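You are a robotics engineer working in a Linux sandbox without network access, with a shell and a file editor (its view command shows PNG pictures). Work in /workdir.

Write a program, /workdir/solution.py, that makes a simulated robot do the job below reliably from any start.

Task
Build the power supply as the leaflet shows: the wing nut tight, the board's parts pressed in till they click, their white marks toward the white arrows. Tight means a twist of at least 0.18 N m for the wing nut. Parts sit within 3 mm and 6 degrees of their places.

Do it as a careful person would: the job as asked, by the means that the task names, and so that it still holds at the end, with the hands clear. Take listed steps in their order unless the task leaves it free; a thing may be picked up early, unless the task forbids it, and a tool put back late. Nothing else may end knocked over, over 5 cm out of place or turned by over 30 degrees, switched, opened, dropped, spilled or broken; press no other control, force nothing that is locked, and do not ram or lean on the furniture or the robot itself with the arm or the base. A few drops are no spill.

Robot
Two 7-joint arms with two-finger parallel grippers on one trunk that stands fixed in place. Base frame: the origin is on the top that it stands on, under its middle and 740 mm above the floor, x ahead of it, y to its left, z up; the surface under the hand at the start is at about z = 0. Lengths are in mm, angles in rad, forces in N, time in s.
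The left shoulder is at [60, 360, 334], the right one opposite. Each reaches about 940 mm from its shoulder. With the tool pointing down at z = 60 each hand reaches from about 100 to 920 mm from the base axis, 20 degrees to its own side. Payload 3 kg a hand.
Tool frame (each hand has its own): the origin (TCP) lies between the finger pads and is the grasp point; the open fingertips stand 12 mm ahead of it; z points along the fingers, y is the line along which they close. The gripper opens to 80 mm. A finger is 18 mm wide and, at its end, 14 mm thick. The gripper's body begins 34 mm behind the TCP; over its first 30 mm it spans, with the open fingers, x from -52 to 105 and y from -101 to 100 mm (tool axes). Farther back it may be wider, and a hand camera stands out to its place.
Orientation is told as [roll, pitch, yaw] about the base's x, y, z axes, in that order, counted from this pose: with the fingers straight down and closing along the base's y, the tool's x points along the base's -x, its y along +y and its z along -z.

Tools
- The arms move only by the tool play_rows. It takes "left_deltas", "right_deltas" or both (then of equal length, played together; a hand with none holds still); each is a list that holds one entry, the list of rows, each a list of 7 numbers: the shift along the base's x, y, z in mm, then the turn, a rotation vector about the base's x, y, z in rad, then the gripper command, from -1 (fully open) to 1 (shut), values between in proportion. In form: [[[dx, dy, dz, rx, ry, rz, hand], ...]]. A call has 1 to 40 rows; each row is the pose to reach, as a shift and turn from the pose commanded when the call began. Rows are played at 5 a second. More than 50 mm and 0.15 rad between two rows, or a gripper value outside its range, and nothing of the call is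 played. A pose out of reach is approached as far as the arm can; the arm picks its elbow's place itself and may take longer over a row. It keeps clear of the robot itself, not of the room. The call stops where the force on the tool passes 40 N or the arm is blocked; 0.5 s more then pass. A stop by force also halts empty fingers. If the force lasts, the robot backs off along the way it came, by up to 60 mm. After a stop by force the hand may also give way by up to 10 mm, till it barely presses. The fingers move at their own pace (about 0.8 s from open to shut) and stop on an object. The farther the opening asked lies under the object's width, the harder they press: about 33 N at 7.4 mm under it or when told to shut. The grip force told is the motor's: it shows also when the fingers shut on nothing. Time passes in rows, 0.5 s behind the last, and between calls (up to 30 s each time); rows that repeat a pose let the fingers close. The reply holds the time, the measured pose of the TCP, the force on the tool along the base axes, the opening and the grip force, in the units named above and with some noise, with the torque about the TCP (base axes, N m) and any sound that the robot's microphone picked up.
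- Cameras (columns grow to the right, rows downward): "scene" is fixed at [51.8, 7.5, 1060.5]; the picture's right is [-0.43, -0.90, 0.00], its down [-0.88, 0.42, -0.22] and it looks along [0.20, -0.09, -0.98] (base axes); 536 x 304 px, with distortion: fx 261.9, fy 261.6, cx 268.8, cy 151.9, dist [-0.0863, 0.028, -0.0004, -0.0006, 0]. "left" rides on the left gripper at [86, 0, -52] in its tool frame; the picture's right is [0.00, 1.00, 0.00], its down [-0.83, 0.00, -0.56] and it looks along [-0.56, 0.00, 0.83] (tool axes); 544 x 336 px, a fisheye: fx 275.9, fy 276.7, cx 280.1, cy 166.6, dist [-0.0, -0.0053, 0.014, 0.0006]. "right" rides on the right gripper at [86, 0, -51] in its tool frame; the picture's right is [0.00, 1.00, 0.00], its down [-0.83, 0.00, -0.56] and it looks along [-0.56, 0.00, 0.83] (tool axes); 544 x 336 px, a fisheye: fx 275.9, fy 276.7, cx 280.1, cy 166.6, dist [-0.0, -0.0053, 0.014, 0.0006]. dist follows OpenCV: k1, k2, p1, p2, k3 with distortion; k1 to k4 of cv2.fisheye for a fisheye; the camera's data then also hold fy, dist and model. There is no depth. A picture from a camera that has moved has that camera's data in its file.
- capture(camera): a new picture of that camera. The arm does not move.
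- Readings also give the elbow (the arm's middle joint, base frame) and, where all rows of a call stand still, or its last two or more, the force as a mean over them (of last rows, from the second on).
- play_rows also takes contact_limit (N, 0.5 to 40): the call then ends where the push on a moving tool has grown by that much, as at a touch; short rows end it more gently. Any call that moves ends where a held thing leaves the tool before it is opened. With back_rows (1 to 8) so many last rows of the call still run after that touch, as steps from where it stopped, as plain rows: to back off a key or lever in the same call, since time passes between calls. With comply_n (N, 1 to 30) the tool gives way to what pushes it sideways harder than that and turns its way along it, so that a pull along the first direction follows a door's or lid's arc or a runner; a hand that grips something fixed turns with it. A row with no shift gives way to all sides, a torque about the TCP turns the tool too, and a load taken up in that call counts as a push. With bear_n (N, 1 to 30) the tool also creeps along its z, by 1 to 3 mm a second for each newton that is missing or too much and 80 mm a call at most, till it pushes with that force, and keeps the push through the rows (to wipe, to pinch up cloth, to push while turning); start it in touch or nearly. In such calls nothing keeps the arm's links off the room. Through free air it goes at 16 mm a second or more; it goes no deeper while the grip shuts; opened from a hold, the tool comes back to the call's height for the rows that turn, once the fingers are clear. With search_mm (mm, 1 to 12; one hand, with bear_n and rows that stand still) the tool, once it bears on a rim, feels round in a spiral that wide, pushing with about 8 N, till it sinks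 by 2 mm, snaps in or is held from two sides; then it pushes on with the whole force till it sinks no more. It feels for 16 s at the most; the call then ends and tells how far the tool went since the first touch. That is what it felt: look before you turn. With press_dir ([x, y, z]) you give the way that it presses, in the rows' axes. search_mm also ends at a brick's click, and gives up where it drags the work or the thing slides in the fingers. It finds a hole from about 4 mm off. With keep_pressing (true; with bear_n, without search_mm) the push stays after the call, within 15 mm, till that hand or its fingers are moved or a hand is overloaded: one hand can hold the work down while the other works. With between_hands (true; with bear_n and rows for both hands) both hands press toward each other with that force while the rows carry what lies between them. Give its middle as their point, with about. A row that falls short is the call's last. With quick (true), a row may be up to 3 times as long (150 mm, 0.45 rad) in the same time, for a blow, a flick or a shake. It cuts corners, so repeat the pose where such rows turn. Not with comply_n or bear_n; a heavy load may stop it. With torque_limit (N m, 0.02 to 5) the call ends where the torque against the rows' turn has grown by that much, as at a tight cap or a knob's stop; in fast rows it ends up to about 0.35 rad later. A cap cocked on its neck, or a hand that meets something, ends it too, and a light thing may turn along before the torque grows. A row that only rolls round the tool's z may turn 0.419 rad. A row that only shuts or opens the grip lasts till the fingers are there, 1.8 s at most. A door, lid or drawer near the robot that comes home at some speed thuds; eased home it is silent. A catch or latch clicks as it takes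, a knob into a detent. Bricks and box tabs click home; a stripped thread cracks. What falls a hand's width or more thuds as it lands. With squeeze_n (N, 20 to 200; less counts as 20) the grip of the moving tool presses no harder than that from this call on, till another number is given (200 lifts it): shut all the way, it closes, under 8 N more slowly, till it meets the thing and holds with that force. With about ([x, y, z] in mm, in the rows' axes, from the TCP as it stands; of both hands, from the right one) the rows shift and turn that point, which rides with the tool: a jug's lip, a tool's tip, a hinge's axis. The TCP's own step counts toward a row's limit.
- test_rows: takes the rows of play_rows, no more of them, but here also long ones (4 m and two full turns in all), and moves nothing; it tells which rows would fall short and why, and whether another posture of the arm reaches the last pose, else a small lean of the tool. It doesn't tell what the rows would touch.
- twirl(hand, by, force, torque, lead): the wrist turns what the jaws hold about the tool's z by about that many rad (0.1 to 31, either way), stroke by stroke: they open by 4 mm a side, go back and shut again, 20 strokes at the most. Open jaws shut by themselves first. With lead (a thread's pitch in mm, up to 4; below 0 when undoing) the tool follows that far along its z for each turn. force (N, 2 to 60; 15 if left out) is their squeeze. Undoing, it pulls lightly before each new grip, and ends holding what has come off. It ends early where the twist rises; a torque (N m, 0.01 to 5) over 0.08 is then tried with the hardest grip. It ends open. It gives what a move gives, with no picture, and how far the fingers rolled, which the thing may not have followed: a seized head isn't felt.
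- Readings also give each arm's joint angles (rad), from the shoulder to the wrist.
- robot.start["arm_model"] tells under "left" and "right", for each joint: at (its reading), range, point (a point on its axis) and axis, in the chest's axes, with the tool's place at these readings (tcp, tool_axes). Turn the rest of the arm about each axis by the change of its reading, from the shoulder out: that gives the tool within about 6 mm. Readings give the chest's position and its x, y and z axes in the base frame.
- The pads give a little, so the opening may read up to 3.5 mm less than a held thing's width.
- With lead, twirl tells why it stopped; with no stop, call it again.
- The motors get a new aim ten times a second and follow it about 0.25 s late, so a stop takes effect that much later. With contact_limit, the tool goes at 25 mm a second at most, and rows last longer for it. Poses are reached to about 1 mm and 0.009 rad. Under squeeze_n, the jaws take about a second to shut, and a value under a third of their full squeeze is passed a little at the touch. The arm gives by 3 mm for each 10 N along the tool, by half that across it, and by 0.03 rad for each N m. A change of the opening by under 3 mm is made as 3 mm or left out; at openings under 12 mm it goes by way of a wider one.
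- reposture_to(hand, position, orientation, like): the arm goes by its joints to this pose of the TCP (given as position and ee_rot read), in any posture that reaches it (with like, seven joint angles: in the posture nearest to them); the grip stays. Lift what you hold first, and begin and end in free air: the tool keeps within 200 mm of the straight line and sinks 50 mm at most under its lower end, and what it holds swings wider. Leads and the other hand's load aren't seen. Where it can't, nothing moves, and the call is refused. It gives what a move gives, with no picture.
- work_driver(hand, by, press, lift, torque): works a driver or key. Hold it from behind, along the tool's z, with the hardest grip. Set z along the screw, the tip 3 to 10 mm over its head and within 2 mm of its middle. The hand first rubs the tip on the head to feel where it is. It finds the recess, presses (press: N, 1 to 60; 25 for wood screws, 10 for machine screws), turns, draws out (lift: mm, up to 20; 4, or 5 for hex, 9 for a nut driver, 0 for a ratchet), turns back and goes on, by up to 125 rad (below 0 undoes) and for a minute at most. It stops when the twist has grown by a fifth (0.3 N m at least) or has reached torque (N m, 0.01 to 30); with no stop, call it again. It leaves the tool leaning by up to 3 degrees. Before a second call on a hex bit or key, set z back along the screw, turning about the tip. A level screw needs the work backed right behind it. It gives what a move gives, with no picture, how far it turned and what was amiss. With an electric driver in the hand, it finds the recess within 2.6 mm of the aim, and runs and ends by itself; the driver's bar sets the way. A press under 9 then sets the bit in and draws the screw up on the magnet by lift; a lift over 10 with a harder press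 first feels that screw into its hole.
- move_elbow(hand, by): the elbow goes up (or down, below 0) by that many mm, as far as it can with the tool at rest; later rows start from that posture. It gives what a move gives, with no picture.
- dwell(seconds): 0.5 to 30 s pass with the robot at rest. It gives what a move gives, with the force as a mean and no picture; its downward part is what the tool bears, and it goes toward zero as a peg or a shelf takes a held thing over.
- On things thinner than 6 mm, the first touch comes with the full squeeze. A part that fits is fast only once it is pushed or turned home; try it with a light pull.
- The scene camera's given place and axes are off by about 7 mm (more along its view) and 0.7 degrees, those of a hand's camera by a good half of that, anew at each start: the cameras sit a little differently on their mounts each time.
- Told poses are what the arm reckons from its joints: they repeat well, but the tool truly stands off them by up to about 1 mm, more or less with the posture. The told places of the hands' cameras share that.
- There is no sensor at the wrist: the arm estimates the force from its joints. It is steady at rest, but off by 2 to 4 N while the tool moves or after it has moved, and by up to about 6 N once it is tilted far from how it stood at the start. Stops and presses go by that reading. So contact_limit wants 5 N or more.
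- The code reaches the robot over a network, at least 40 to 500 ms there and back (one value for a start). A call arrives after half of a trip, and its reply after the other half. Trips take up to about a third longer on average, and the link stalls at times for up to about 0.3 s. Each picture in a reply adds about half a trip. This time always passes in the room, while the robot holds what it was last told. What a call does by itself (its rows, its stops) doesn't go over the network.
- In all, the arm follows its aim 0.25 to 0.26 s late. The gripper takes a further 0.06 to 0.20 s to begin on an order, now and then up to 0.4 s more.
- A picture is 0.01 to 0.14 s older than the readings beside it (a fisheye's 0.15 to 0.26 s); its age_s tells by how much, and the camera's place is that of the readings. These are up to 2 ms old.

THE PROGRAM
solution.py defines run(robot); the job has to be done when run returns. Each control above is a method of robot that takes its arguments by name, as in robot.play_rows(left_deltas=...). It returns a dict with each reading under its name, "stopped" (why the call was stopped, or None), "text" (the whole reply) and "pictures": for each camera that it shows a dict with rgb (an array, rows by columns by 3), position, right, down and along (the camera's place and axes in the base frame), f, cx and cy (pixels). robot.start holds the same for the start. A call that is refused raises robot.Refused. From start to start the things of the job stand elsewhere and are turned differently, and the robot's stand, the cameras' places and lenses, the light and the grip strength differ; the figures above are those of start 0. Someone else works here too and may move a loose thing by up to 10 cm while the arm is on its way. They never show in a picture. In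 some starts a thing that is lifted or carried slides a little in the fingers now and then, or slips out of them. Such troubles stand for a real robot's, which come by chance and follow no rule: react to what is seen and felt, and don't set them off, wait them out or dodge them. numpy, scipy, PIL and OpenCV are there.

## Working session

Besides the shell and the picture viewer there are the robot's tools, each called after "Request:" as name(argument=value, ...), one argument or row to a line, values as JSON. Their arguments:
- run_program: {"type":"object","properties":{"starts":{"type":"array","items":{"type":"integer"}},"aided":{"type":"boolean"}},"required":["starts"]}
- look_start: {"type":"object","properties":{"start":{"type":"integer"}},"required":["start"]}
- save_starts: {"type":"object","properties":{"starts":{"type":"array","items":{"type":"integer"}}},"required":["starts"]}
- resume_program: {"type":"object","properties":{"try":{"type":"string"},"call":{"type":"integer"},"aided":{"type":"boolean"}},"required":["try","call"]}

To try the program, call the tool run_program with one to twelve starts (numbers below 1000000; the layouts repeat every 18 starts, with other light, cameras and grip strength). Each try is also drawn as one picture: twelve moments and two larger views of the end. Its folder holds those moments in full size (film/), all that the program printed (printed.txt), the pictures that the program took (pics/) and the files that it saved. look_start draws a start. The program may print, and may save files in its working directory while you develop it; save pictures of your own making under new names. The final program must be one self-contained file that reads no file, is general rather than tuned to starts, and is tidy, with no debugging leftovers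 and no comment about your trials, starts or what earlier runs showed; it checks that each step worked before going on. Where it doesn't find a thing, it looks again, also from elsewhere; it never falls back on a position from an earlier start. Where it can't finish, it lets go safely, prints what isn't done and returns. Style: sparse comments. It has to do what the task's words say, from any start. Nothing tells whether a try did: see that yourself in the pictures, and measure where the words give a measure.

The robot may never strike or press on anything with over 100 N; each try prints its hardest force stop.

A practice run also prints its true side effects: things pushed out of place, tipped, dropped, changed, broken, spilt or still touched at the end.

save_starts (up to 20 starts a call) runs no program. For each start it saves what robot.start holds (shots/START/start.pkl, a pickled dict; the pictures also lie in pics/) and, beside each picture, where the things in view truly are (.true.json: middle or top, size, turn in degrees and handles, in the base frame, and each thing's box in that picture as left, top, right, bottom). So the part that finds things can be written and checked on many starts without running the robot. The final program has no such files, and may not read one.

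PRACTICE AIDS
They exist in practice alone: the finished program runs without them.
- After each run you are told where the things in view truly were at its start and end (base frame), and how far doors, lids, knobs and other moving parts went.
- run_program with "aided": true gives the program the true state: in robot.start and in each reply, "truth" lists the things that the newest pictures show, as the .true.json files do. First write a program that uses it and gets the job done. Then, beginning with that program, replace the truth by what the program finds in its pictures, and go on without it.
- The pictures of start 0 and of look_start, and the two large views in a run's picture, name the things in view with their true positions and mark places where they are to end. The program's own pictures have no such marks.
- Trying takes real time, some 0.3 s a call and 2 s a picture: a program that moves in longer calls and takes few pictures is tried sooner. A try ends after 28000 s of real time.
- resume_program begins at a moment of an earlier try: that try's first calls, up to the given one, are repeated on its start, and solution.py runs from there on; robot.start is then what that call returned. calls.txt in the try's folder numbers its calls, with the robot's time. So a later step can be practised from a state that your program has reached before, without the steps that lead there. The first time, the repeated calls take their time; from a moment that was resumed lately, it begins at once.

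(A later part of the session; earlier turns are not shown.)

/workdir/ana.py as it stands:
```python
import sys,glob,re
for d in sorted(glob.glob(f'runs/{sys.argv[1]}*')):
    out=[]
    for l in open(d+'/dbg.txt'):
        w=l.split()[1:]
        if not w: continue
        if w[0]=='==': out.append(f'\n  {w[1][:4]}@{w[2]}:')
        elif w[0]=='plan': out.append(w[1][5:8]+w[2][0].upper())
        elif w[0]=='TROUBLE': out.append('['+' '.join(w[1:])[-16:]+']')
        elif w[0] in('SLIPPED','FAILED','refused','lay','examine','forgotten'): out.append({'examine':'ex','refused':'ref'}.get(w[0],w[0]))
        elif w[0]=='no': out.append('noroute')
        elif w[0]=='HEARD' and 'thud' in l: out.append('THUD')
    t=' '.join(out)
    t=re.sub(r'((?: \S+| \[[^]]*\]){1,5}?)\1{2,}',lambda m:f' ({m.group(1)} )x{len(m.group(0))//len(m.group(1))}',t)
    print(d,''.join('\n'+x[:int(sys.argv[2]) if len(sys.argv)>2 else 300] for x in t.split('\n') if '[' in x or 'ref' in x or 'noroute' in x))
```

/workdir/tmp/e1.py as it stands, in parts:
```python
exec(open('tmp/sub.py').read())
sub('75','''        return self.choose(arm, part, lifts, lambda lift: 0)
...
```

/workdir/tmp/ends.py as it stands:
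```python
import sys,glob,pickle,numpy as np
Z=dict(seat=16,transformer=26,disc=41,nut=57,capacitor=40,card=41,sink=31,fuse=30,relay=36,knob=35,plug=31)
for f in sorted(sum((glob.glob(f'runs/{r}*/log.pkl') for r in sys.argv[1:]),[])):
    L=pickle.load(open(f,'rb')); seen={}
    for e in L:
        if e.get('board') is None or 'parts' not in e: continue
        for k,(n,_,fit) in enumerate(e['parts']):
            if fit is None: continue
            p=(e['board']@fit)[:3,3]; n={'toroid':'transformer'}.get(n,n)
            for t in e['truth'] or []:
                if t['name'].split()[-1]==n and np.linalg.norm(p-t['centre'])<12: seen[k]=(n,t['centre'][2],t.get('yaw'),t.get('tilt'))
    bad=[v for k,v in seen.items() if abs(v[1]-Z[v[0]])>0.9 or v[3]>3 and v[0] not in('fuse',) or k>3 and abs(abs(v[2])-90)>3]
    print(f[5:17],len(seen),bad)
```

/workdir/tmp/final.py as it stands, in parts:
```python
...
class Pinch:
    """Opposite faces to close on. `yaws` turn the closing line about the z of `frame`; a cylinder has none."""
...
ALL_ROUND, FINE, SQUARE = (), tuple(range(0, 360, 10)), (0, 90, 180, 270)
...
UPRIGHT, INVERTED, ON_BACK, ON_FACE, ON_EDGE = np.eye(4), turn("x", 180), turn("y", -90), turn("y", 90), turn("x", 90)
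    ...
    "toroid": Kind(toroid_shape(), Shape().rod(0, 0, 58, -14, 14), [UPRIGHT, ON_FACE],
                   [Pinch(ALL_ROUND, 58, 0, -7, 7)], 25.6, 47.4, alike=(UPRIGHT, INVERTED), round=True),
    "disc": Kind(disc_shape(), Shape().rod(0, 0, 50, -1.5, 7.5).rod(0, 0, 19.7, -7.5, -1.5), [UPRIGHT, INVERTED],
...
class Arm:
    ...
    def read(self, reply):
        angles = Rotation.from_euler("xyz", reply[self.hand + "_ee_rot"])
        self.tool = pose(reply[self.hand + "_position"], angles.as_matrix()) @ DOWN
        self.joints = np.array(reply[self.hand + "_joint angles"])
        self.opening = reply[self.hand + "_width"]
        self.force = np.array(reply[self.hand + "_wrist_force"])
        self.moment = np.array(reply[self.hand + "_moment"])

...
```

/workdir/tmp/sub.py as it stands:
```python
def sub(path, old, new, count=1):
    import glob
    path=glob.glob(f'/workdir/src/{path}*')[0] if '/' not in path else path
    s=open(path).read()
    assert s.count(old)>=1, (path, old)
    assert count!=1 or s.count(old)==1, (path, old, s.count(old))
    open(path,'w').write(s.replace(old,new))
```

View /workdir/tmp/a.png

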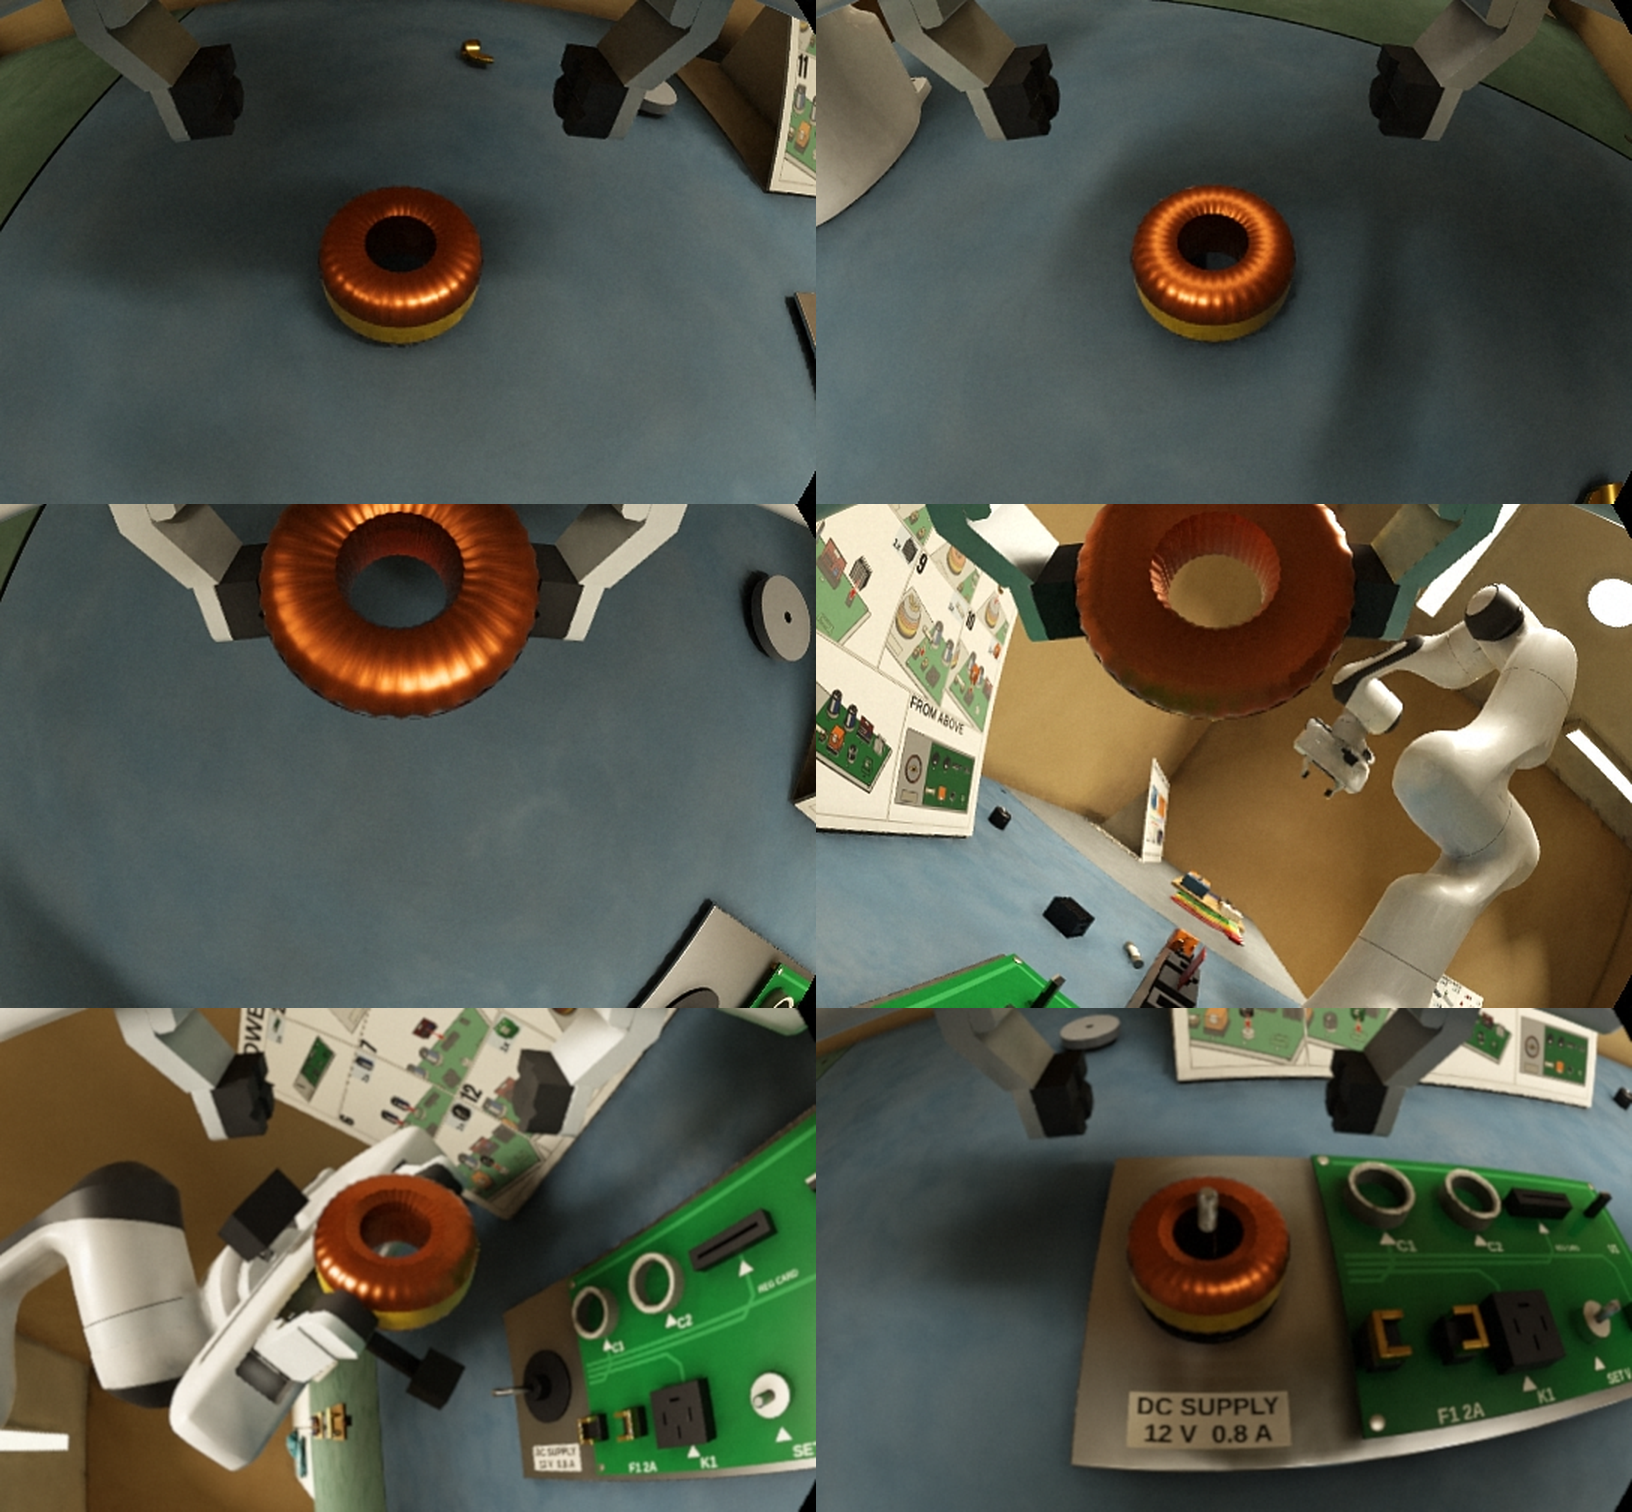

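```bash
cd /workdir && python - <<'E'
exec(open('tmp/sub.py').read())
sub('27',"[Pinch(ALL_ROUND, 58, 0, -7, 7)], 25.6, 47.4, alike=(UPRIGHT, INVERTED), round=True),","[Pinch(ALL_ROUND, 58, 0, -7, 7)], 25.6, 47.4, round=True),")
E
grep -n "alike" src/*.py | cut -c1-170; cat mk.sh; cat exp.py; ./mk.sh exp.py; time python tmp/dry.py "range(18)" toroid 2>&1 | tail -30
```

```text
src/27_parts.py:104:    alike: tuple = (np.eye(4),)     # turns that change nothing that shows
src/27_parts.py:128:                 by_ends(12, 4, 5, -2.4)], 57.4, 10, alike=HALF_TURNS, round=True),
src/27_parts.py:137:                 alike=HALF_TURNS + (INVERTED, turn("y", 180))),
src/27_parts.py:139:                 [Pinch(ACROSS_X, 10, 9.5, 0, 0), Pinch(ACROSS_Y, 38.2, 3, -3, 3)], 29.6, 6, alike=HALF_TURNS),
src/36_locate.py:35:    same = np.array([*kind.alike, *kind.guises] + [turn("z", spin) for spin in FINE if not kind.pinches[0].yaws])[:, :3, :3]
src/60_bench.py:12:    tried: bool = False         # its ends look alike, but a try has told which is up
src/60_bench.py:20:    def alike(self):
src/60_bench.py:21:        return HALF_TURNS if self.tried else self.kind.alike
src/60_bench.py:138:        homes = [middle @ turned for turned in part.alike if lean(turned @ inverse(held) @ DOWN) < part.kind.most_lean + 14]
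src/60_bench.py:160:        for end_up in [UPRIGHT, INVERTED][:1 + any(turned[2, 2] < 0 for turned in part.alike)]:
src/70_looking.py:202:        part.place = min((place @ turned for turned in kind.alike), key=lambda each: gap(each, part.place)[1])
src/80_fitting.py:162:        if depth < 2.5 and any(turned[2, 2] < 0 for turned in kind.alike):
#!/bin/sh
cd /workdir; cat src/[0-8]*.py "$@" > solution.py; python -c "import solution"


import traceback
def run(robot):
    t0=time.time(); c=Assembly(robot)
    try: c.build()
    except Exception: print(traceback.format_exc())
    finally:
        save_log(); pickle.dump(state(c),open('state.pkl','wb'))
    print('end',time.time()-t0,time.process_time(),c.reply['time'])
def state(c):
    return dict(board=c.board,leaflet=c.leaflet,holder=c.holder,wall=c.wall,parts=[(p.place,p.fitted) for p in c.parts],arms=[(a.mount,a.balance,a.aim,a.asked,a.load and (c.parts.index(a.load.part),a.load.held,a.load.width)) for a in c.arms])
0 toro vl2 fitL 3s
1 toro vl2 fitL 2s
2 toro vl2 fitL 3s
3 toro vl2 fitL 2s
4 toro vl2 fitL 4s
5 toro vl2 fitL 2s
6 toro vl2 fitL 2s
7 toro vl2 fitL 3s
8 toro vl2 movL lay0 @[402. 300.]#0 vl2 fitR 32s
9 toro vr2 fitR 2s
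10 toro vl2 fitL 2s
11 toro vl2 fitR 4s
12 toro vl2 fitL 3s
13 toro vl2 fitL 3s
14 toro vl2 fitR 7s
15 toro vl2 fitL 2s
16 toro vl2 fitL 3s
17 toro vl2 fitL 2s
real	1m22.838s
user	1m23.483s
sys	0m0.088s
```

Request:
run_program(
  starts=[36,43,46,58,59,206],
  aided=true,
)

```text
start 36: the program ran to its end; ended at 1557 s after 828 calls; force stops 0; side effects: none; picture: runs/044_start36/film.png
truly, at the start (base frame, mm): transformer seat middle [231.0, 24.0, 8.0], turned 139.0 degrees; toroid transformer middle [536.0, 197.0, 14.0], turned 49.0 degrees; clamp disc middle [346.0, 183.0, 8.0], turned -91.0 degrees; wing nut middle [184.0, 117.0, 7.0], turned -140.0 degrees; can capacitor middle [512.0, -295.0, 13.0], turned -115.0 degrees; can capacitor middle [538.0, -52.0, 13.0], turned 71.0 degrees; regulator card middle [417.0, -403.0, 35.0], turned -90.0 degrees; heat sink middle [320.0, -553.0, 11.0], turned -148.0 degrees; cartridge fuse middle [486.0, -549.0, 5.0], turned -155.0 degrees; plug-in relay middle [264.0, -340.0, 14.0], turned 25.0 degrees; pointer knob middle [462.0, -286.0, 10.0], turned -93.0 degrees; terminal plug middle [552.0, -516.0, 8.0], turned -17.0 degrees; power supply leaflet middle [671.0, -143.0, 133.0], turned -88.0 degrees; parts holder middle [420.0, -431.0, 11.0], turned -90.0 degrees; power supply chassis middle [385.0, -80.0, 30.0], turned -90.0 degrees
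truly, at the end (base frame, mm): transformer seat middle [385.0, 32.0, 16.0], turned -159.0 degrees; toroid transformer middle [385.0, 32.0, 26.0], turned -10.0 degrees; clamp disc middle [386.0, 32.0, 41.0], turned 155.0 degrees; wing nut middle [385.0, 32.0, 57.0], turned 116.0 degrees; can capacitor middle [421.0, -98.0, 40.0], turned -90.0 degrees; can capacitor middle [421.0, -46.0, 40.0], turned -90.0 degrees; regulator card middle [419.0, -150.0, 41.0], turned -90.0 degrees; heat sink middle [421.0, -204.0, 31.0], turned 90.0 degrees; cartridge fuse middle [349.0, -45.0, 30.0], turned -90.0 degrees; plug-in relay middle [349.0, -98.0, 36.0], turned -90.0 degrees; pointer knob middle [349.0, -150.0, 35.0], turned -87.0 degrees; terminal plug middle [349.0, -204.0, 31.0], turned -90.0 degrees
The power supply is built.
end 1030.5196537971497 285.439253734 1556.5

start 43: the program ran to its end; ended at 1636 s after 790 calls; force stops 1, the hardest at 40 N; side effects: none; picture: runs/044_start43/film.png
truly, at the start (base frame, mm): transformer seat middle [318.0, 323.0, 8.0], turned -49.0 degrees; toroid transformer middle [511.0, 280.0, 14.0], turned 80.0 degrees; clamp disc middle [520.0, 18.0, 8.0], turned -156.0 degrees; wing nut middle [406.0, 229.0, 7.0], turned 41.0 degrees; can capacitor middle [520.0, -375.0, 13.0], turned 55.0 degrees; can capacitor middle [211.0, 0.0, 13.0], turned -83.0 degrees; regulator card middle [422.0, -278.0, 35.0], turned -93.0 degrees; heat sink middle [535.0, -186.0, 11.0], turned 18.0 degrees; cartridge fuse middle [292.0, -335.0, 5.0], turned 38.0 degrees; plug-in relay middle [463.0, -274.0, 18.0], turned -7.0 degrees; pointer knob middle [621.0, -328.0, 10.0], turned -149.0 degrees; terminal plug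 middle [290.0, -387.0, 8.0], turned 120.0 degrees; power supply leaflet middle [674.0, 0.0, 133.0], turned -90.0 degrees; parts holder middle [423.0, -306.0, 11.0], turned -93.0 degrees
truly, at the end (base frame, mm): transformer seat middle [384.0, 134.0, 16.0], turned 162.0 degrees; toroid transformer middle [384.0, 135.0, 26.0], turned -13.0 degrees; clamp disc middle [383.0, 135.0, 41.0], turned 172.0 degrees; wing nut middle [383.0, 134.0, 57.0], turned 90.0 degrees; can capacitor middle [420.0, 5.0, 40.0], turned -90.0 degrees; can capacitor middle [420.0, 57.0, 40.0], turned -90.0 degrees; regulator card middle [418.0, -47.0, 41.0], turned -90.0 degrees; heat sink middle [421.0, -101.0, 31.0], turned -90.0 degrees; cartridge fuse middle [348.0, 56.0, 30.0], turned -90.0 degrees; plug-in relay middle [348.0, 4.0, 36.0], turned -89.0 degrees; pointer knob middle [348.0, -48.0, 35.0], turned -90.0 degrees; terminal plug middle [349.0, -102.0, 31.0], turned -89.0 degrees
The power supply is built.
end 972.0171313285828 176.932238651 1636.2

start 46: the program ran to its end; ended at 1212 s after 713 calls; force stops 0; side effects: none; picture: runs/044_start46/film.png
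truly, at the start (base frame, mm): transformer seat middle [289.0, 243.0, 8.0], turned 62.0 degrees; toroid transformer middle [307.0, 341.0, 14.0], turned -161.0 degrees; clamp disc middle [457.0, 50.0, 8.0], turned 3.0 degrees; wing nut middle [610.0, 217.0, 7.0], turned 166.0 degrees; can capacitor middle [147.0, -120.0, 13.0], turned 42.0 degrees; can capacitor middle [434.0, -301.0, 13.0], turned -147.0 degrees; regulator card middle [247.0, -361.0, 35.0], turned -60.0 degrees; heat sink middle [406.0, -243.0, 11.0], turned -11.0 degrees; cartridge fuse middle [504.0, -272.0, 5.0], turned 175.0 degrees; plug-in relay middle [243.0, -232.0, 14.0], turned 61.0 degrees; pointer knob middle [448.0, -169.0, 10.0], turned -166.0 degrees; terminal plug middle [452.0, -506.0, 8.0], turned -44.0 degrees; power supply leaflet middle [617.0, -34.0, 133.0], turned -90.0 degrees; power supply chassis middle [335.0, -30.0, 30.0], turned -90.0 degrees; parts holder middle [264.0, -384.0, 11.0], turned -60.0 degrees
truly, at the end (base frame, mm): transformer seat middle [335.0, 82.0, 16.0], turned -59.0 degrees; toroid transformer middle [335.0, 83.0, 26.0], turned 80.0 degrees; clamp disc middle [334.0, 82.0, 41.0], turned -25.0 degrees; wing nut middle [334.0, 83.0, 57.0], turned 113.0 degrees; can capacitor middle [371.0, -47.0, 40.0], turned -90.0 degrees; regulator card middle [369.0, -99.0, 41.0], turned -89.0 degrees; heat sink middle [371.0, -153.0, 31.0], turned 90.0 degrees; cartridge fuse middle [299.0, 5.0, 30.0], turned 90.0 degrees; plug-in relay middle [299.0, -47.0, 36.0], turned -90.0 degrees; pointer knob middle [299.0, -99.0, 35.0], turned -90.0 degrees; terminal plug middle [299.0, -154.0, 31.0], turned -90.0 degrees
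The power supply is built.
end 817.6304173469543 172.112019916 1212.4

start 58: the program ran to its end; ended at 1587 s after 819 calls; force stops 0; side effects: none; picture: runs/044_start58/film.png
truly, at the start (base frame, mm): transformer seat middle [399.0, 422.0, 8.0], turned -179.0 degrees; toroid transformer middle [259.0, 367.0, 14.0], turned -52.0 degrees; clamp disc middle [375.0, 259.0, 8.0], turned -73.0 degrees; wing nut middle [218.0, -11.0, 7.0], turned 73.0 degrees; can capacitor middle [526.0, -177.0, 13.0], turned 146.0 degrees; can capacitor middle [520.0, 9.0, 13.0], turned 159.0 degrees; heat sink middle [592.0, -216.0, 11.0], turned -62.0 degrees; cartridge fuse middle [540.0, -403.0, 5.0], turned 98.0 degrees; plug-in relay middle [504.0, -131.0, 14.0], turned 96.0 degrees; pointer knob middle [502.0, -314.0, 10.0], turned 93.0 degrees; terminal plug middle [259.0, -197.0, 8.0], turned 52.0 degrees; power supply leaflet middle [672.0, 56.0, 133.0], turned -90.0 degrees; parts holder middle [352.0, -293.0, 11.0], turned -83.0 degrees; power supply chassis middle [385.0, 20.0, 30.0], turned -90.0 degrees
truly, at the end (base frame, mm): transformer seat middle [383.0, 131.0, 16.0], turned 92.0 degrees; toroid transformer middle [383.0, 131.0, 26.0], turned 126.0 degrees; clamp disc middle [383.0, 131.0, 41.0], turned 136.0 degrees; wing nut middle [383.0, 131.0, 57.0], turned -169.0 degrees; can capacitor middle [420.0, 1.0, 40.0], turned -89.0 degrees; can capacitor middle [419.0, 53.0, 40.0], turned -89.0 degrees; regulator card middle [418.0, -50.0, 41.0], turned -90.0 degrees; heat sink middle [420.0, -105.0, 31.0], turned -90.0 degrees; cartridge fuse middle [347.0, 53.0, 30.0], turned -90.0 degrees; plug-in relay middle [348.0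, 1.0, 36.0], turned -90.0 degrees; pointer knob middle [348.0, -51.0, 35.0], turned -90.0 degrees; terminal plug middle [348.0, -106.0, 31.0], turned -89.0 degrees
The power supply is built.
end 966.3644416332245 202.142266031 1587.3

start 59: the program ran to its end; ended at 1523 s after 751 calls; force stops 0; side effects: none; picture: runs/044_start59/film.png
truly, at the start (base frame, mm): transformer seat middle [207.0, 229.0, 8.0], turned 120.0 degrees; toroid transformer middle [634.0, 255.0, 14.0], turned -22.0 degrees; clamp disc middle [421.0, 231.0, 8.0], turned 20.0 degrees; wing nut middle [348.0, 172.0, 7.0], turned 151.0 degrees; can capacitor middle [235.0, -334.0, 13.0], turned 40.0 degrees; can capacitor middle [545.0, -388.0, 13.0], turned 52.0 degrees; regulator card middle [357.0, -316.0, 35.0], turned -90.0 degrees; heat sink middle [467.0, -228.0, 11.0], turned 105.0 degrees; cartridge fuse middle [294.0, -508.0, 5.0], turned -121.0 degrees; plug-in relay middle [536.0, -451.0, 14.0], turned -32.0 degrees; pointer knob middle [293.0, -378.0, 10.0], turned 29.0 degrees; terminal plug middle [264.0, -240.0, 8.0], turned 166.0 degrees; parts holder middle [360.0, -344.0, 11.0], turned -90.0 degrees; power supply leaflet middle [662.0, -74.0, 133.0], turned -89.0 degrees; power supply chassis middle [385.0, -30.0, 30.0], turned -90.0 degrees
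truly, at the end (base frame, mm): transformer seat middle [386.0, 83.0, 16.0], turned 0.0 degrees; toroid transformer middle [385.0, 84.0, 26.0], turned 97.0 degrees; clamp disc middle [385.0, 83.0, 41.0], turned 51.0 degrees; wing nut middle [385.0, 83.0, 57.0], turned 97.0 degrees; can capacitor middle [421.0, 5.0, 40.0], turned -90.0 degrees; can capacitor middle [421.0, -47.0, 40.0], turned -90.0 degrees; regulator card middle [418.0, -99.0, 41.0], turned -90.0 degrees; heat sink middle [420.0, -153.0, 31.0], turned 90.0 degrees; cartridge fuse middle [349.0, 6.0, 30.0], turned 90.0 degrees; plug-in relay middle [349.0, -47.0, 36.0], turned -90.0 degrees; pointer knob middle [348.0, -99.0, 35.0], turned -87.0 degrees; terminal plug middle [348.0, -154.0, 31.0], turned -90.0 degrees
The power supply is built.
end 877.6795716285706 168.721797936 1522.6

start 206: the program ran to its end; ended at 2433 s after 1167 calls; force stops 0; side effects: none; picture: runs/044_start206/film.png
truly, at the start (base frame, mm): transformer seat middle [105.0, 240.0, 8.0], turned 71.0 degrees; toroid transformer middle [356.0, 388.0, 14.0], turned 101.0 degrees; clamp disc middle [523.0, 229.0, 8.0], turned 156.0 degrees; wing nut middle [546.0, 353.0, 7.0], turned 16.0 degrees; can capacitor middle [73.0, -196.0, 13.0], turned 125.0 degrees; can capacitor middle [173.0, -281.0, 13.0], turned 105.0 degrees; regulator card middle [257.0, -267.0, 35.0], turned -90.0 degrees; heat sink middle [367.0, -266.0, 11.0], turned -99.0 degrees; cartridge fuse middle [306.0, -314.0, 5.0], turned -61.0 degrees; plug-in relay middle [269.0, -424.0, 19.0], turned -78.0 degrees; pointer knob middle [529.0, -375.0, 10.0], turned 44.0 degrees; terminal plug middle [174.0, -142.0, 8.0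], turned -157.0 degrees; power supply leaflet middle [559.0, -47.0, 133.0], turned -84.0 degrees; power supply chassis middle [285.0, 20.0, 30.0], turned -90.0 degrees; parts holder middle [260.0, -295.0, 11.0], turned -90.0 degrees
truly, at the end (base frame, mm): transformer seat middle [286.0, 129.0, 16.0], turned 55.0 degrees; toroid transformer middle [286.0, 129.0, 26.0], turned 44.0 degrees; clamp disc middle [286.0, 129.0, 41.0], turned -145.0 degrees; wing nut middle [285.0, 130.0, 57.0], turned 2.0 degrees; can capacitor middle [321.0, -1.0, 40.0], turned -90.0 degrees; can capacitor middle [321.0, 51.0, 40.0], turned -90.0 degrees; regulator card middle [319.0, -53.0, 41.0], turned -91.0 degrees; heat sink middle [321.0, -107.0, 31.0], turned 90.0 degrees; cartridge fuse middle [249.0, 52.0, 30.0], turned 90.0 degrees; plug-in relay middle [249.0, 0.0, 36.0], turned -90.0 degrees; pointer knob middle [249.0, -52.0, 35.0], turned -90.0 degrees; terminal plug middle [249.0, -107.0, 31.0], turned -90.0 degrees
The power supply is built.
end 1387.8546226024628 434.868831895 2432.9
```

```bash
cd /workdir; python tmp/ends.py 044; python ana.py 044 150 2>&1 | cut -c1-220 | head -90; grep -n "regrip" runs/044*/dbg.txt | cut -c1-200
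```

```text
044_start206 12 []
044_start36/ 12 []
044_start43/ 12 []
044_start46/ 12 []
044_start58/ 12 []
044_start59/ 12 []
runs/044_start206 
  nut@95: staL lay SLIPPED [ out of the jaws] movL lay staL lay fitR 
runs/044_start36 
  nut@61: staR [it has gone] [not where it was] movL lay staL lay fitL 
  capa@175: movR lay hanL ( ref )x4 
runs/044_start43 
  seat@30: fitL ref 
  sink@106: movR lay hanR [the wrong end up] 
  fuse@133: fitR ref 
runs/044_start46 
  seat@29: fitL ref 
  toro@35: fitL ref 
  rela@139: hanR ( ref )x3 
runs/044_start58 
  disc@46: fitL ref 
  nut@57: [not where it was] movL lay staL lay fitR 
  sink@137: hanR [the wrong end up] 
  plug@192: hanR ref
runs/044_start59 
  capa@62: movR lay ref hanL 
  sink@119: hanR [the wrong end up] 
  fuse@135: fitR ref 
  plug@159: hanR ref
runs/044_start43/dbg.txt:277:  . regrip 0.43 -1.67 [-0.49 -0.17] 20.6 [0.9 0.2 1.4]
runs/044_start58/dbg.txt:283:  . regrip 0.35 -0.95 [ 0.04 -0.01] 20.5 [ 0.1 -2.1  1. ]
runs/044_start59/dbg.txt:266:  . regrip -0.25 -0.14 [-3.1 -0.7] 20.1 [-2.4  0.8  1.6]
```

```bash
cd /workdir && sed -n 268,290p runs/044_start43/dbg.txt | cut -c1-200; echo; sed -n 258,275p runs/044_start59/dbg.txt | cut -c1-200; grep -n -i "stop" runs/044_start43/dbg.txt | cut -c1-250 | head; grep -n -i "force" runs/044_start43/calls.txt | head
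```

```text
  . board 0.87 [ 0.51 -0.5  -0.59  0.05  0.01 -0.17]
  . load 20.4 0.79 0.79  [-0.04  0.03  0.07] 0.22 [-0.66  0.02  0.47] 0.23 (array([-0.09,  0.75, -0.08]), 90.0, 180)
  . board 0.85 [-0.29  0.15  0.31  0.04  0.09  0.06]
  . touch 0.53 [ 0.52 -0.06] [-0.6  2.5  5.2] ['stops so far: 1, the hardest at 40 N']
  . press 0.43 [0.41 0.04] [-8.3 12.  28.9] 20.6 ['stops so far: 1, the hardest at 40 N']
  . astray None 8.17 0.16 [ 0.88  0.6   0.03  2.06 -0.04  0.48 -0.63]
  . relieve [-2.9  4.9 10.1]
  . relieve [-1.3  2.8  5.8]
  . pushed 0.43
  . regrip 0.43 -1.67 [-0.49 -0.17] 20.6 [0.9 0.2 1.4]
  . press -1.87 [-0.7   0.03] [-8.1 11.4 29.3] 20.6 ['stops so far: 1, the hardest at 40 N']
  . astray None 8.29 0.0 [ 0.87  0.61  0.03  2.06 -0.04  0.47 -0.62]
  . relieve [-2.7  4.1 10.8]
  . relieve [-1.1  2.2  5.9]
  . pushed -1.87
  . TROUBLE it is the wrong end up
  . handover 5.8 (0, 270, 0) [ 0.  0. 21.] 1.41 [390.38   6.88 259.71]
  . load 20.6 0.83 0.83  [-0.02 -0.03 -1.69] 0.23 [ 0.19 -0.06 -1.85] 0.37 (array([-0.13, -0.39, -0.63]), -180.0, 90)
  . close_in 26 0.86 2.95 [ 0.42  0.85 -0.64  0.06 -0.12  0.04] (array([-0.29,  0.24,  0.31]), -180.0, 90)
  . close_in 0 0.85 3.01 [ 0.4   1.38  0.34 -0.11 -0.03 -0.14] (array([-0.61, -0.75,  0.73]), -180.0, 90)
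  . close_in None 0.84 2.92 [ 0.41  1.49  0.5  -0.08 -0.04 -0.23] (array([-0.68, -0.91,  0.82]), -180.0, 90)
  . grip 19.7 21 [-0.06 -0.08 -0.31 -0.18 -0.06  0.17] 40.2
  . marks [0. 0. 0.]

  . touch 19.06 [-0.05  0.47] [0.2 1.5 1.4] ["stopped in row 5 (left hand): the force on the tool changed by as much as was asked; the commanded pose now lies on the row's line, as far along as th"]
  . search 0.35 [-0.41 -1.31] [-3.2  9.8 11.6] ['the left tool went since the first touch: [-1.6, -0.3, 0.0]']
  . relieve [-3.4  8.5  6. ]
  . press -0.25 [-0.5  -1.21] [-8.1 17.  29.2] 20.1 []
  . astray None 8.26 0.0 [ 0.82  0.69  0.14  1.88 -0.16  0.6  -0.51]
  . relieve [-2.9  9.5 11.7]
  . relieve [-0.7  6.2  4.9]
  . pushed -0.25
  . regrip -0.25 -0.14 [-3.1 -0.7] 20.1 [-2.4  0.8  1.6]
  . press -0.65 [-3.2 -0.7] [-11.   12.9  29.9] 20.1 []
  . astray None 8.47 0.0 [ 0.81  0.69  0.15  1.89 -0.16  0.57 -0.51]
  . relieve [-5.8  5.6 12.3]
  . relieve [-3.8  2.5  5.9]
  . pushed -0.64
  . TROUBLE it is the wrong end up
  . handover 5.19 (0, 90, 0) [-0.  -0.  16.5] 0.39 [390.08  11.61 260.13]
  . load 20.1 0.84 0.84  [0.12 0.03 0.89] 0.5 [1.11 0.03 0.16] 0.52 (array([-0.49, -1.8 , -1.26]), -16.0, 90)
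  . close_in 26 0.84 2.67 [-0.83 -2.56 -1.85 -0.24  0.04 -0.13] (array([0.32, 0.08, 1.31]), -11.0, 90)
41:  . touch 1.19 [0.01 0.11] [ 1.1 -0.7 -0.2] ['stops so far: 1, the hardest at 40 N', 'stopped in row 29 (left hand): the force on the tool passed its limit at 40 N (the readings are from after the stop); the commanded pose is now the me']
58:  . touch 1.88 [ 0.07 -0.07] [ 1.2 -2.2 -1.4] ['stops so far: 1, the hardest at 40 N', "stopped in row 27 (left hand): the force on the tool changed by as much as was asked; the commanded pose now lies on the row's line, as far along as t"]
75:  . touch 23.3 [0.04 0.45] [ 0.4 -1.2  1.1] ['stops so far: 1, the hardest at 40 N', "stopped in row 5 (left hand): the force on the tool changed by as much as was asked; the commanded pose now lies on the row's line, as far along as th"]
76:  . search 0.61 [3.32 3.21] [-1.3 -4.5  8.7] ['the left tool went since the first touch: [-2.8, 3.0, -0.1]', 'stops so far: 1, the hardest at 40 N']
120:  . touch 6.5 [0.75 0.47] [-0.2 -1.2  4.1] ['stops so far: 1, the hardest at 40 N', "stopped in row 5 (left hand): the force on the tool changed by as much as was asked; the commanded pose now lies on the row's line, as far along as th"]
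133:  . twist 64.81 [0.2, 0.16, 0.1] 12.8 ['stops so far: 1, the hardest at 40 N']
134:  . twist 93.34 [0.45, 0.22, 0.44] 13.1 ['stops so far: 1, the hardest at 40 N']
135:  . twist 122.85 [0.71, 0.61, 0.77] 13.4 ['stops so far: 1, the hardest at 40 N']
162:  . touch 1.69 [-0.1   0.57] [-1.1 -1.   1.6] ['stops so far: 1, the hardest at 40 N', "stopped in row 9 (right hand): the force on the tool changed by as much as was asked; the commanded pose now lies on the row's line, as far along as t"]
163:  . HEARD ['heard: snap', 'stops so far: 1, the hardest at 40 N']
```

```bash
cd /workdir && grep -h -E "twist" runs/044*/dbg.txt | cut -c1-160 | awk '{print}' | tail -40; grep -h -E "pushed|proud" runs/044*/dbg.txt | cut -c1-120 | sort | uniq -c | sort -k4 -n | tail -5
```

```text
  . twist 75.98 [0.26, 0.31, 0.27] 12.9 []
  . twist 97.35 [0.15, 0.38, 0.57] 13.2 []
  . twist 121.2 [0.35, 0.91, 0.96] 13.7 []
  . twist 66.24 [0.03, 0.29, 0.38] 12.8 []
  . twist 95.63 [0.77, 0.93, 0.9] 13.2 []
  . twist 64.81 [0.2, 0.16, 0.1] 12.8 ['stops so far: 1, the hardest at 40 N']
  . twist 93.34 [0.45, 0.22, 0.44] 13.1 ['stops so far: 1, the hardest at 40 N']
  . twist 122.85 [0.71, 0.61, 0.77] 13.4 ['stops so far: 1, the hardest at 40 N']
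  . twist 66.12 [0.24, 0.21, 0.36] 12.7 []
  . twist 98.55 [0.43, 0.59, 0.65] 13.2 []
  . twist 74.83 [0.27, 0.28, 0.29] 12.6 []
  . twist 110.71 [0.46, 0.55, 0.61] 13.3 []
  . twist 74.15 [0.51, 0.43, 0.59] 12.7 []
  . twist 115.51 [0.66, 1.03, 0.95] 13.6 []
      1   . proud 0.91 0.09 (array([ 0.16, -0.52, -0.61]), 90.0, 0)
      1   . proud 0.92 -0.06 (array([-0.76, -0.41,  0.64]), -90.0, 0)
      1   . proud 0.93 -0.1 (array([ 0.67, -1.55, -0.46]), -90.0, 0)
      1   . pushed 1.05
      1   . pushed 1.14
```

```bash
cd /workdir
cp -r src old/src14 && python fin.py && cp solution.py old/final_d.py && wc solution.py && grep -n -i -E "debug|truth|TAG|pickle|open\(|traceback|import time|start [0-9]|run [0-9]" solution.py | head; python -m pyflakes solution.py 2>&1 | head; awk '{ if (length($0)>130) c++ } END {print c" long lines"}' solution.py; grep -c "#" solution.py
```

```text
lines 2631 unused [] long []
odds_table {'row'}
  2631  16674 137381 solution.py
209:OCTAGON = np.array([(1, -1), (1, -1), (1, 1), (1, 1), (-1, 1), (-1, 1), (-1, -1), (-1, -1)])
210:PALM = (Shape(9).prism(OCTAGON * np.array([(17, 102), (22, 50), (22, 50), (17, 102)] * 2), -48, -34, "other")
211:        .prism(OCTAGON * np.array([(19, 103), (31, 30), (31, 30), (19, 103)] * 2), -104, -48, "other")
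2225:        """Moves the open hand onto a part in stages, looking at each, and shuts it. Gives what it then holds."""
python3.13: No module named pyflakes
 long lines
39
```

Request:
run_program(
  starts=[90,91,92,93,94,95],
)

```text
start 90: the program ran to its end; ended at 1297 s after 734 calls; force stops 1, the hardest at 40 N; side effects: none; picture: runs/045_start90/film.png
truly, at the start (base frame, mm): transformer seat middle [231.0, 24.0, 8.0], turned 139.0 degrees; toroid transformer middle [536.0, 197.0, 14.0], turned 49.0 degrees; clamp disc middle [346.0, 183.0, 8.0], turned -91.0 degrees; wing nut middle [184.0, 117.0, 7.0], turned -140.0 degrees; can capacitor middle [512.0, -295.0, 13.0], turned -115.0 degrees; can capacitor middle [538.0, -52.0, 13.0], turned 71.0 degrees; regulator card middle [417.0, -403.0, 35.0], turned -90.0 degrees; heat sink middle [320.0, -553.0, 11.0], turned -148.0 degrees; cartridge fuse middle [486.0, -549.0, 5.0], turned -155.0 degrees; plug-in relay middle [264.0, -340.0, 14.0], turned 25.0 degrees; pointer knob middle [462.0, -286.0, 10.0], turned -93.0 degrees; terminal plug middle [552.0, -516.0, 8.0], turned -17.0 degrees; power supply leaflet middle [671.0, -143.0, 133.0], turned -88.0 degrees; parts holder middle [420.0, -431.0, 11.0], turned -90.0 degrees; power supply chassis middle [385.0, -80.0, 30.0], turned -90.0 degrees
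truly, at the end (base frame, mm): transformer seat middle [385.0, 31.0, 16.0], turned 170.0 degrees; toroid transformer middle [385.0, 32.0, 26.0], turned -13.0 degrees; clamp disc middle [384.0, 32.0, 41.0], turned -127.0 degrees; wing nut middle [385.0, 32.0, 57.0], turned 88.0 degrees; can capacitor middle [421.0, -46.0, 40.0], turned -89.0 degrees; can capacitor middle [421.0, -98.0, 40.0], turned -89.0 degrees; regulator card middle [419.0, -150.0, 41.0], turned -90.0 degrees; heat sink middle [421.0, -204.0, 31.0], turned 90.0 degrees; cartridge fuse middle [349.0, -46.0, 30.0], turned -90.0 degrees; plug-in relay middle [349.0, -98.0, 36.0], turned -90.0 degrees; pointer knob middle [349.0, -150.0, 35.0], turned -91.0 degrees; terminal plug middle [349.0, -204.0, 31.0], turned -90.0 degrees
The power supply is built.

start 91: the program ran to its end; ended at 1362 s after 762 calls; force stops 0; side effects: none; picture: runs/045_start91/film.png
truly, at the start (base frame, mm): transformer seat middle [465.0, 452.0, 8.0], turned 172.0 degrees; toroid transformer middle [196.0, 138.0, 14.0], turned -172.0 degrees; clamp disc middle [427.0, 262.0, 8.0], turned 26.0 degrees; wing nut middle [607.0, 292.0, 7.0], turned 82.0 degrees; can capacitor middle [607.0, -318.0, 13.0], turned -22.0 degrees; can capacitor middle [516.0, -355.0, 13.0], turned -137.0 degrees; regulator card middle [400.0, -265.0, 35.0], turned -98.0 degrees; heat sink middle [372.0, -451.0, 11.0], turned 170.0 degrees; cartridge fuse middle [255.0, -150.0, 5.0], turned 30.0 degrees; plug-in relay middle [266.0, -375.0, 14.0], turned 73.0 degrees; pointer knob middle [530.0, -259.0, 10.0], turned 169.0 degrees; terminal plug middle [530.0, -163.0, 8.0], turned 162.0 degrees; power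 supply leaflet middle [662.0, 2.0, 133.0], turned -89.0 degrees; power supply chassis middle [385.0, 20.0, 30.0], turned -90.0 degrees; parts holder middle [399.0, -293.0, 11.0], turned -98.0 degrees
truly, at the end (base frame, mm): transformer seat middle [385.0, 132.0, 16.0], turned 49.0 degrees; toroid transformer middle [386.0, 132.0, 26.0], turned 101.0 degrees; clamp disc middle [385.0, 132.0, 41.0], turned 53.0 degrees; wing nut middle [384.0, 133.0, 57.0], turned 153.0 degrees; can capacitor middle [421.0, 55.0, 40.0], turned -90.0 degrees; can capacitor middle [421.0, 3.0, 40.0], turned -89.0 degrees; regulator card middle [419.0, -49.0, 41.0], turned -90.0 degrees; heat sink middle [421.0, -103.0, 31.0], turned 90.0 degrees; cartridge fuse middle [349.0, 55.0, 30.0], turned -90.0 degrees; plug-in relay middle [349.0, 2.0, 36.0], turned -89.0 degrees; pointer knob middle [349.0, -50.0, 35.0], turned -90.0 degrees; terminal plug middle [349.0, -103.0, 31.0], turned -90.0 degrees
The power supply is built.

start 92: the program ran to its end; ended at 2115 s after 1080 calls; force stops 0; side effects: none; picture: runs/045_start92/film.png
truly, at the start (base frame, mm): transformer seat middle [381.0, 259.0, 8.0], turned 14.0 degrees; toroid transformer middle [290.0, 140.0, 14.0], turned -106.0 degrees; clamp disc middle [497.0, 302.0, 8.0], turned 46.0 degrees; wing nut middle [133.0, -35.0, 7.0], turned 92.0 degrees; can capacitor middle [419.0, 48.0, 13.0], turned 49.0 degrees; can capacitor middle [104.0, -224.0, 13.0], turned -158.0 degrees; regulator card middle [261.0, -345.0, 35.0], turned -91.0 degrees; heat sink middle [132.0, -149.0, 11.0], turned 92.0 degrees; cartridge fuse middle [159.0, -464.0, 5.0], turned 117.0 degrees; plug-in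 relay middle [325.0, -534.0, 14.0], turned 88.0 degrees; pointer knob middle [502.0, -393.0, 10.0], turned -6.0 degrees; terminal plug middle [386.0, -259.0, 8.0], turned -76.0 degrees; power supply leaflet middle [571.0, 5.0, 133.0], turned -89.0 degrees; parts holder middle [264.0, -373.0, 11.0], turned -91.0 degrees; power supply chassis middle [285.0, -80.0, 30.0], turned -90.0 degrees
truly, at the end (base frame, mm): transformer seat middle [285.0, 32.0, 16.0], turned -77.0 degrees; toroid transformer middle [286.0, 31.0, 26.0], turned 165.0 degrees; clamp disc middle [285.0, 32.0, 41.0], turned 76.0 degrees; wing nut middle [285.0, 32.0, 57.0], turned -127.0 degrees; can capacitor middle [321.0, -46.0, 40.0], turned -90.0 degrees; can capacitor middle [321.0, -98.0, 40.0], turned -90.0 degrees; regulator card middle [319.0, -150.0, 41.0], turned -90.0 degrees; heat sink middle [321.0, -204.0, 31.0], turned -90.0 degrees; cartridge fuse middle [249.0, -47.0, 30.0], turned -90.0 degrees; plug-in relay middle [249.0, -98.0, 36.0], turned -91.0 degrees; pointer knob middle [249.0, -150.0, 35.0], turned -88.0 degrees; terminal plug middle [249.0, -204.0, 31.0], turned -90.0 degrees
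The power supply is built.

start 93: the program ran to its end; ended at 1503 s after 831 calls; force stops 0; side effects: none; picture: runs/045_start93/film.png
truly, at the start (base frame, mm): transformer seat middle [196.0, 264.0, 8.0], turned 125.0 degrees; toroid transformer middle [353.0, 283.0, 14.0], turned 166.0 degrees; clamp disc middle [564.0, 366.0, 8.0], turned 171.0 degrees; wing nut middle [308.0, 379.0, 7.0], turned -143.0 degrees; can capacitor middle [547.0, -395.0, 13.0], turned 60.0 degrees; can capacitor middle [175.0, -266.0, 13.0], turned 97.0 degrees; regulator card middle [317.0, -275.0, 35.0], turned -83.0 degrees; heat sink middle [447.0, -44.0, 11.0], turned 82.0 degrees; cartridge fuse middle [431.0, -164.0, 5.0], turned -176.0 degrees; plug-in relay middle [441.0, -286.0, 14.0], turned -178.0 degrees; pointer knob middle [534.0, -322.0, 10.0], turned 170.0 degrees; terminal plug middle [235.0, -24.0, 8.0], turned 67.0 degrees; power supply leaflet middle [590.0, -12.0, 133.0], turned -92.0 degrees; parts holder middle [323.0, -303.0, 11.0], turned -83.0 degrees; power supply chassis middle [335.0, 20.0, 30.0], turned -90.0 degrees
truly, at the end (base frame, mm): transformer seat middle [330.0, 132.0, 16.0], turned 15.0 degrees; toroid transformer middle [330.0, 132.0, 26.0], turned 129.0 degrees; clamp disc middle [330.0, 132.0, 41.0], turned 112.0 degrees; wing nut middle [330.0, 132.0, 57.0], turned 151.0 degrees; can capacitor middle [368.0, 3.0, 40.0], turned -87.0 degrees; can capacitor middle [367.0, 55.0, 40.0], turned -89.0 degrees; regulator card middle [367.0, -49.0, 41.0], turned -89.0 degrees; heat sink middle [370.0, -103.0, 31.0], turned 91.0 degrees; cartridge fuse middle [295.0, 54.0, 30.0], turned 91.0 degrees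; plug-in relay middle [296.0, 2.0, 36.0], turned -88.0 degrees; pointer knob middle [297.0, -50.0, 35.0], turned -89.0 degrees; terminal plug middle [298.0, -105.0, 31.0], turned -89.0 degrees
The power supply is built.

start 94: the program ran to its end; ended at 1526 s after 819 calls; force stops 0; side effects: none; picture: runs/045_start94/film.png
truly, at the start (base frame, mm): transformer seat middle [400.0, 422.0, 8.0], turned -179.0 degrees; toroid transformer middle [259.0, 367.0, 14.0], turned -52.0 degrees; clamp disc middle [375.0, 259.0, 8.0], turned -73.0 degrees; wing nut middle [218.0, -11.0, 7.0], turned 73.0 degrees; can capacitor middle [526.0, -177.0, 13.0], turned 146.0 degrees; can capacitor middle [520.0, 8.0, 13.0], turned 159.0 degrees; regulator card middle [346.0, -266.0, 35.0], turned -83.0 degrees; heat sink middle [592.0, -216.0, 11.0], turned -62.0 degrees; cartridge fuse middle [540.0, -403.0, 5.0], turned 98.0 degrees; plug-in relay middle [504.0, -132.0, 14.0], turned 96.0 degrees; pointer knob middle [502.0, -314.0, 10.0], turned 92.0 degrees; terminal plug middle [259.0, -197.0, 8.0], turned 52.0 degrees; parts holder middle [352.0, -293.0, 11.0], turned -83.0 degrees; power supply leaflet middle [672.0, 55.0, 133.0], turned -90.0 degrees; power supply chassis middle [385.0, 20.0, 30.0], turned -90.0 degrees
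truly, at the end (base frame, mm): transformer seat middle [386.0, 132.0, 16.0], turned 60.0 degrees; toroid transformer middle [386.0, 131.0, 26.0], turned 67.0 degrees; clamp disc middle [386.0, 132.0, 41.0], turned -72.0 degrees; wing nut middle [385.0, 132.0, 57.0], turned 73.0 degrees; can capacitor middle [421.0, 54.0, 40.0], turned -90.0 degrees; can capacitor middle [421.0, 2.0, 40.0], turned -90.0 degrees; regulator card middle [418.0, -50.0, 41.0], turned -90.0 degrees; heat sink middle [421.0, -104.0, 31.0], turned 90.0 degrees; cartridge fuse middle [349.0, 55.0, 30.0], turned -90.0 degrees; plug-in relay middle [349.0, 2.0, 36.0], turned -90.0 degrees; pointer knob middle [349.0, -50.0, 35.0], turned -93.0 degrees; terminal plug middle [349.0, -104.0, 31.0], turned -90.0 degrees
The power supply is built.

start 95: the program ran to its end; ended at 1520 s after 731 calls; force stops 0; side effects: none; picture: runs/045_start95/film.png
truly, at the start (base frame, mm): transformer seat middle [207.0, 229.0, 8.0], turned 120.0 degrees; toroid transformer middle [634.0, 255.0, 14.0], turned -22.0 degrees; clamp disc middle [421.0, 231.0, 8.0], turned 20.0 degrees; wing nut middle [348.0, 172.0, 7.0], turned 151.0 degrees; can capacitor middle [235.0, -334.0, 13.0], turned 40.0 degrees; can capacitor middle [545.0, -388.0, 13.0], turned 52.0 degrees; regulator card middle [357.0, -317.0, 35.0], turned -90.0 degrees; heat sink middle [467.0, -229.0, 11.0], turned 105.0 degrees; cartridge fuse middle [294.0, -508.0, 5.0], turned -121.0 degrees; plug-in relay middle [535.0, -451.0, 14.0], turned -32.0 degrees; pointer knob middle [293.0, -378.0, 10.0], turned 29.0 degrees; terminal plug middle [264.0, -240.0, 8.0], turned 166.0 degrees; power supply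 leaflet middle [662.0, -74.0, 133.0], turned -89.0 degrees; parts holder middle [360.0, -345.0, 11.0], turned -90.0 degrees; power supply chassis middle [385.0, -30.0, 30.0], turned -90.0 degrees
truly, at the end (base frame, mm): transformer seat middle [386.0, 82.0, 16.0], turned 2.0 degrees; toroid transformer middle [385.0, 82.0, 26.0], turned 97.0 degrees; clamp disc middle [384.0, 82.0, 41.0], turned 21.0 degrees; wing nut middle [385.0, 82.0, 57.0], turned 99.0 degrees; can capacitor middle [421.0, 4.0, 40.0], turned -90.0 degrees; can capacitor middle [421.0, -48.0, 40.0], turned -90.0 degrees; regulator card middle [418.0, -100.0, 41.0], turned -90.0 degrees; heat sink middle [421.0, -154.0, 31.0], turned 90.0 degrees; cartridge fuse middle [349.0, 5.0, 30.0], turned -90.0 degrees; plug-in relay middle [349.0, -48.0, 36.0], turned -90.0 degrees; pointer knob middle [349.0, -100.0, 35.0], turned -90.0 degrees; terminal plug middle [349.0, -154.0, 31.0], turned -90.0 degrees
The power supply is built.
```

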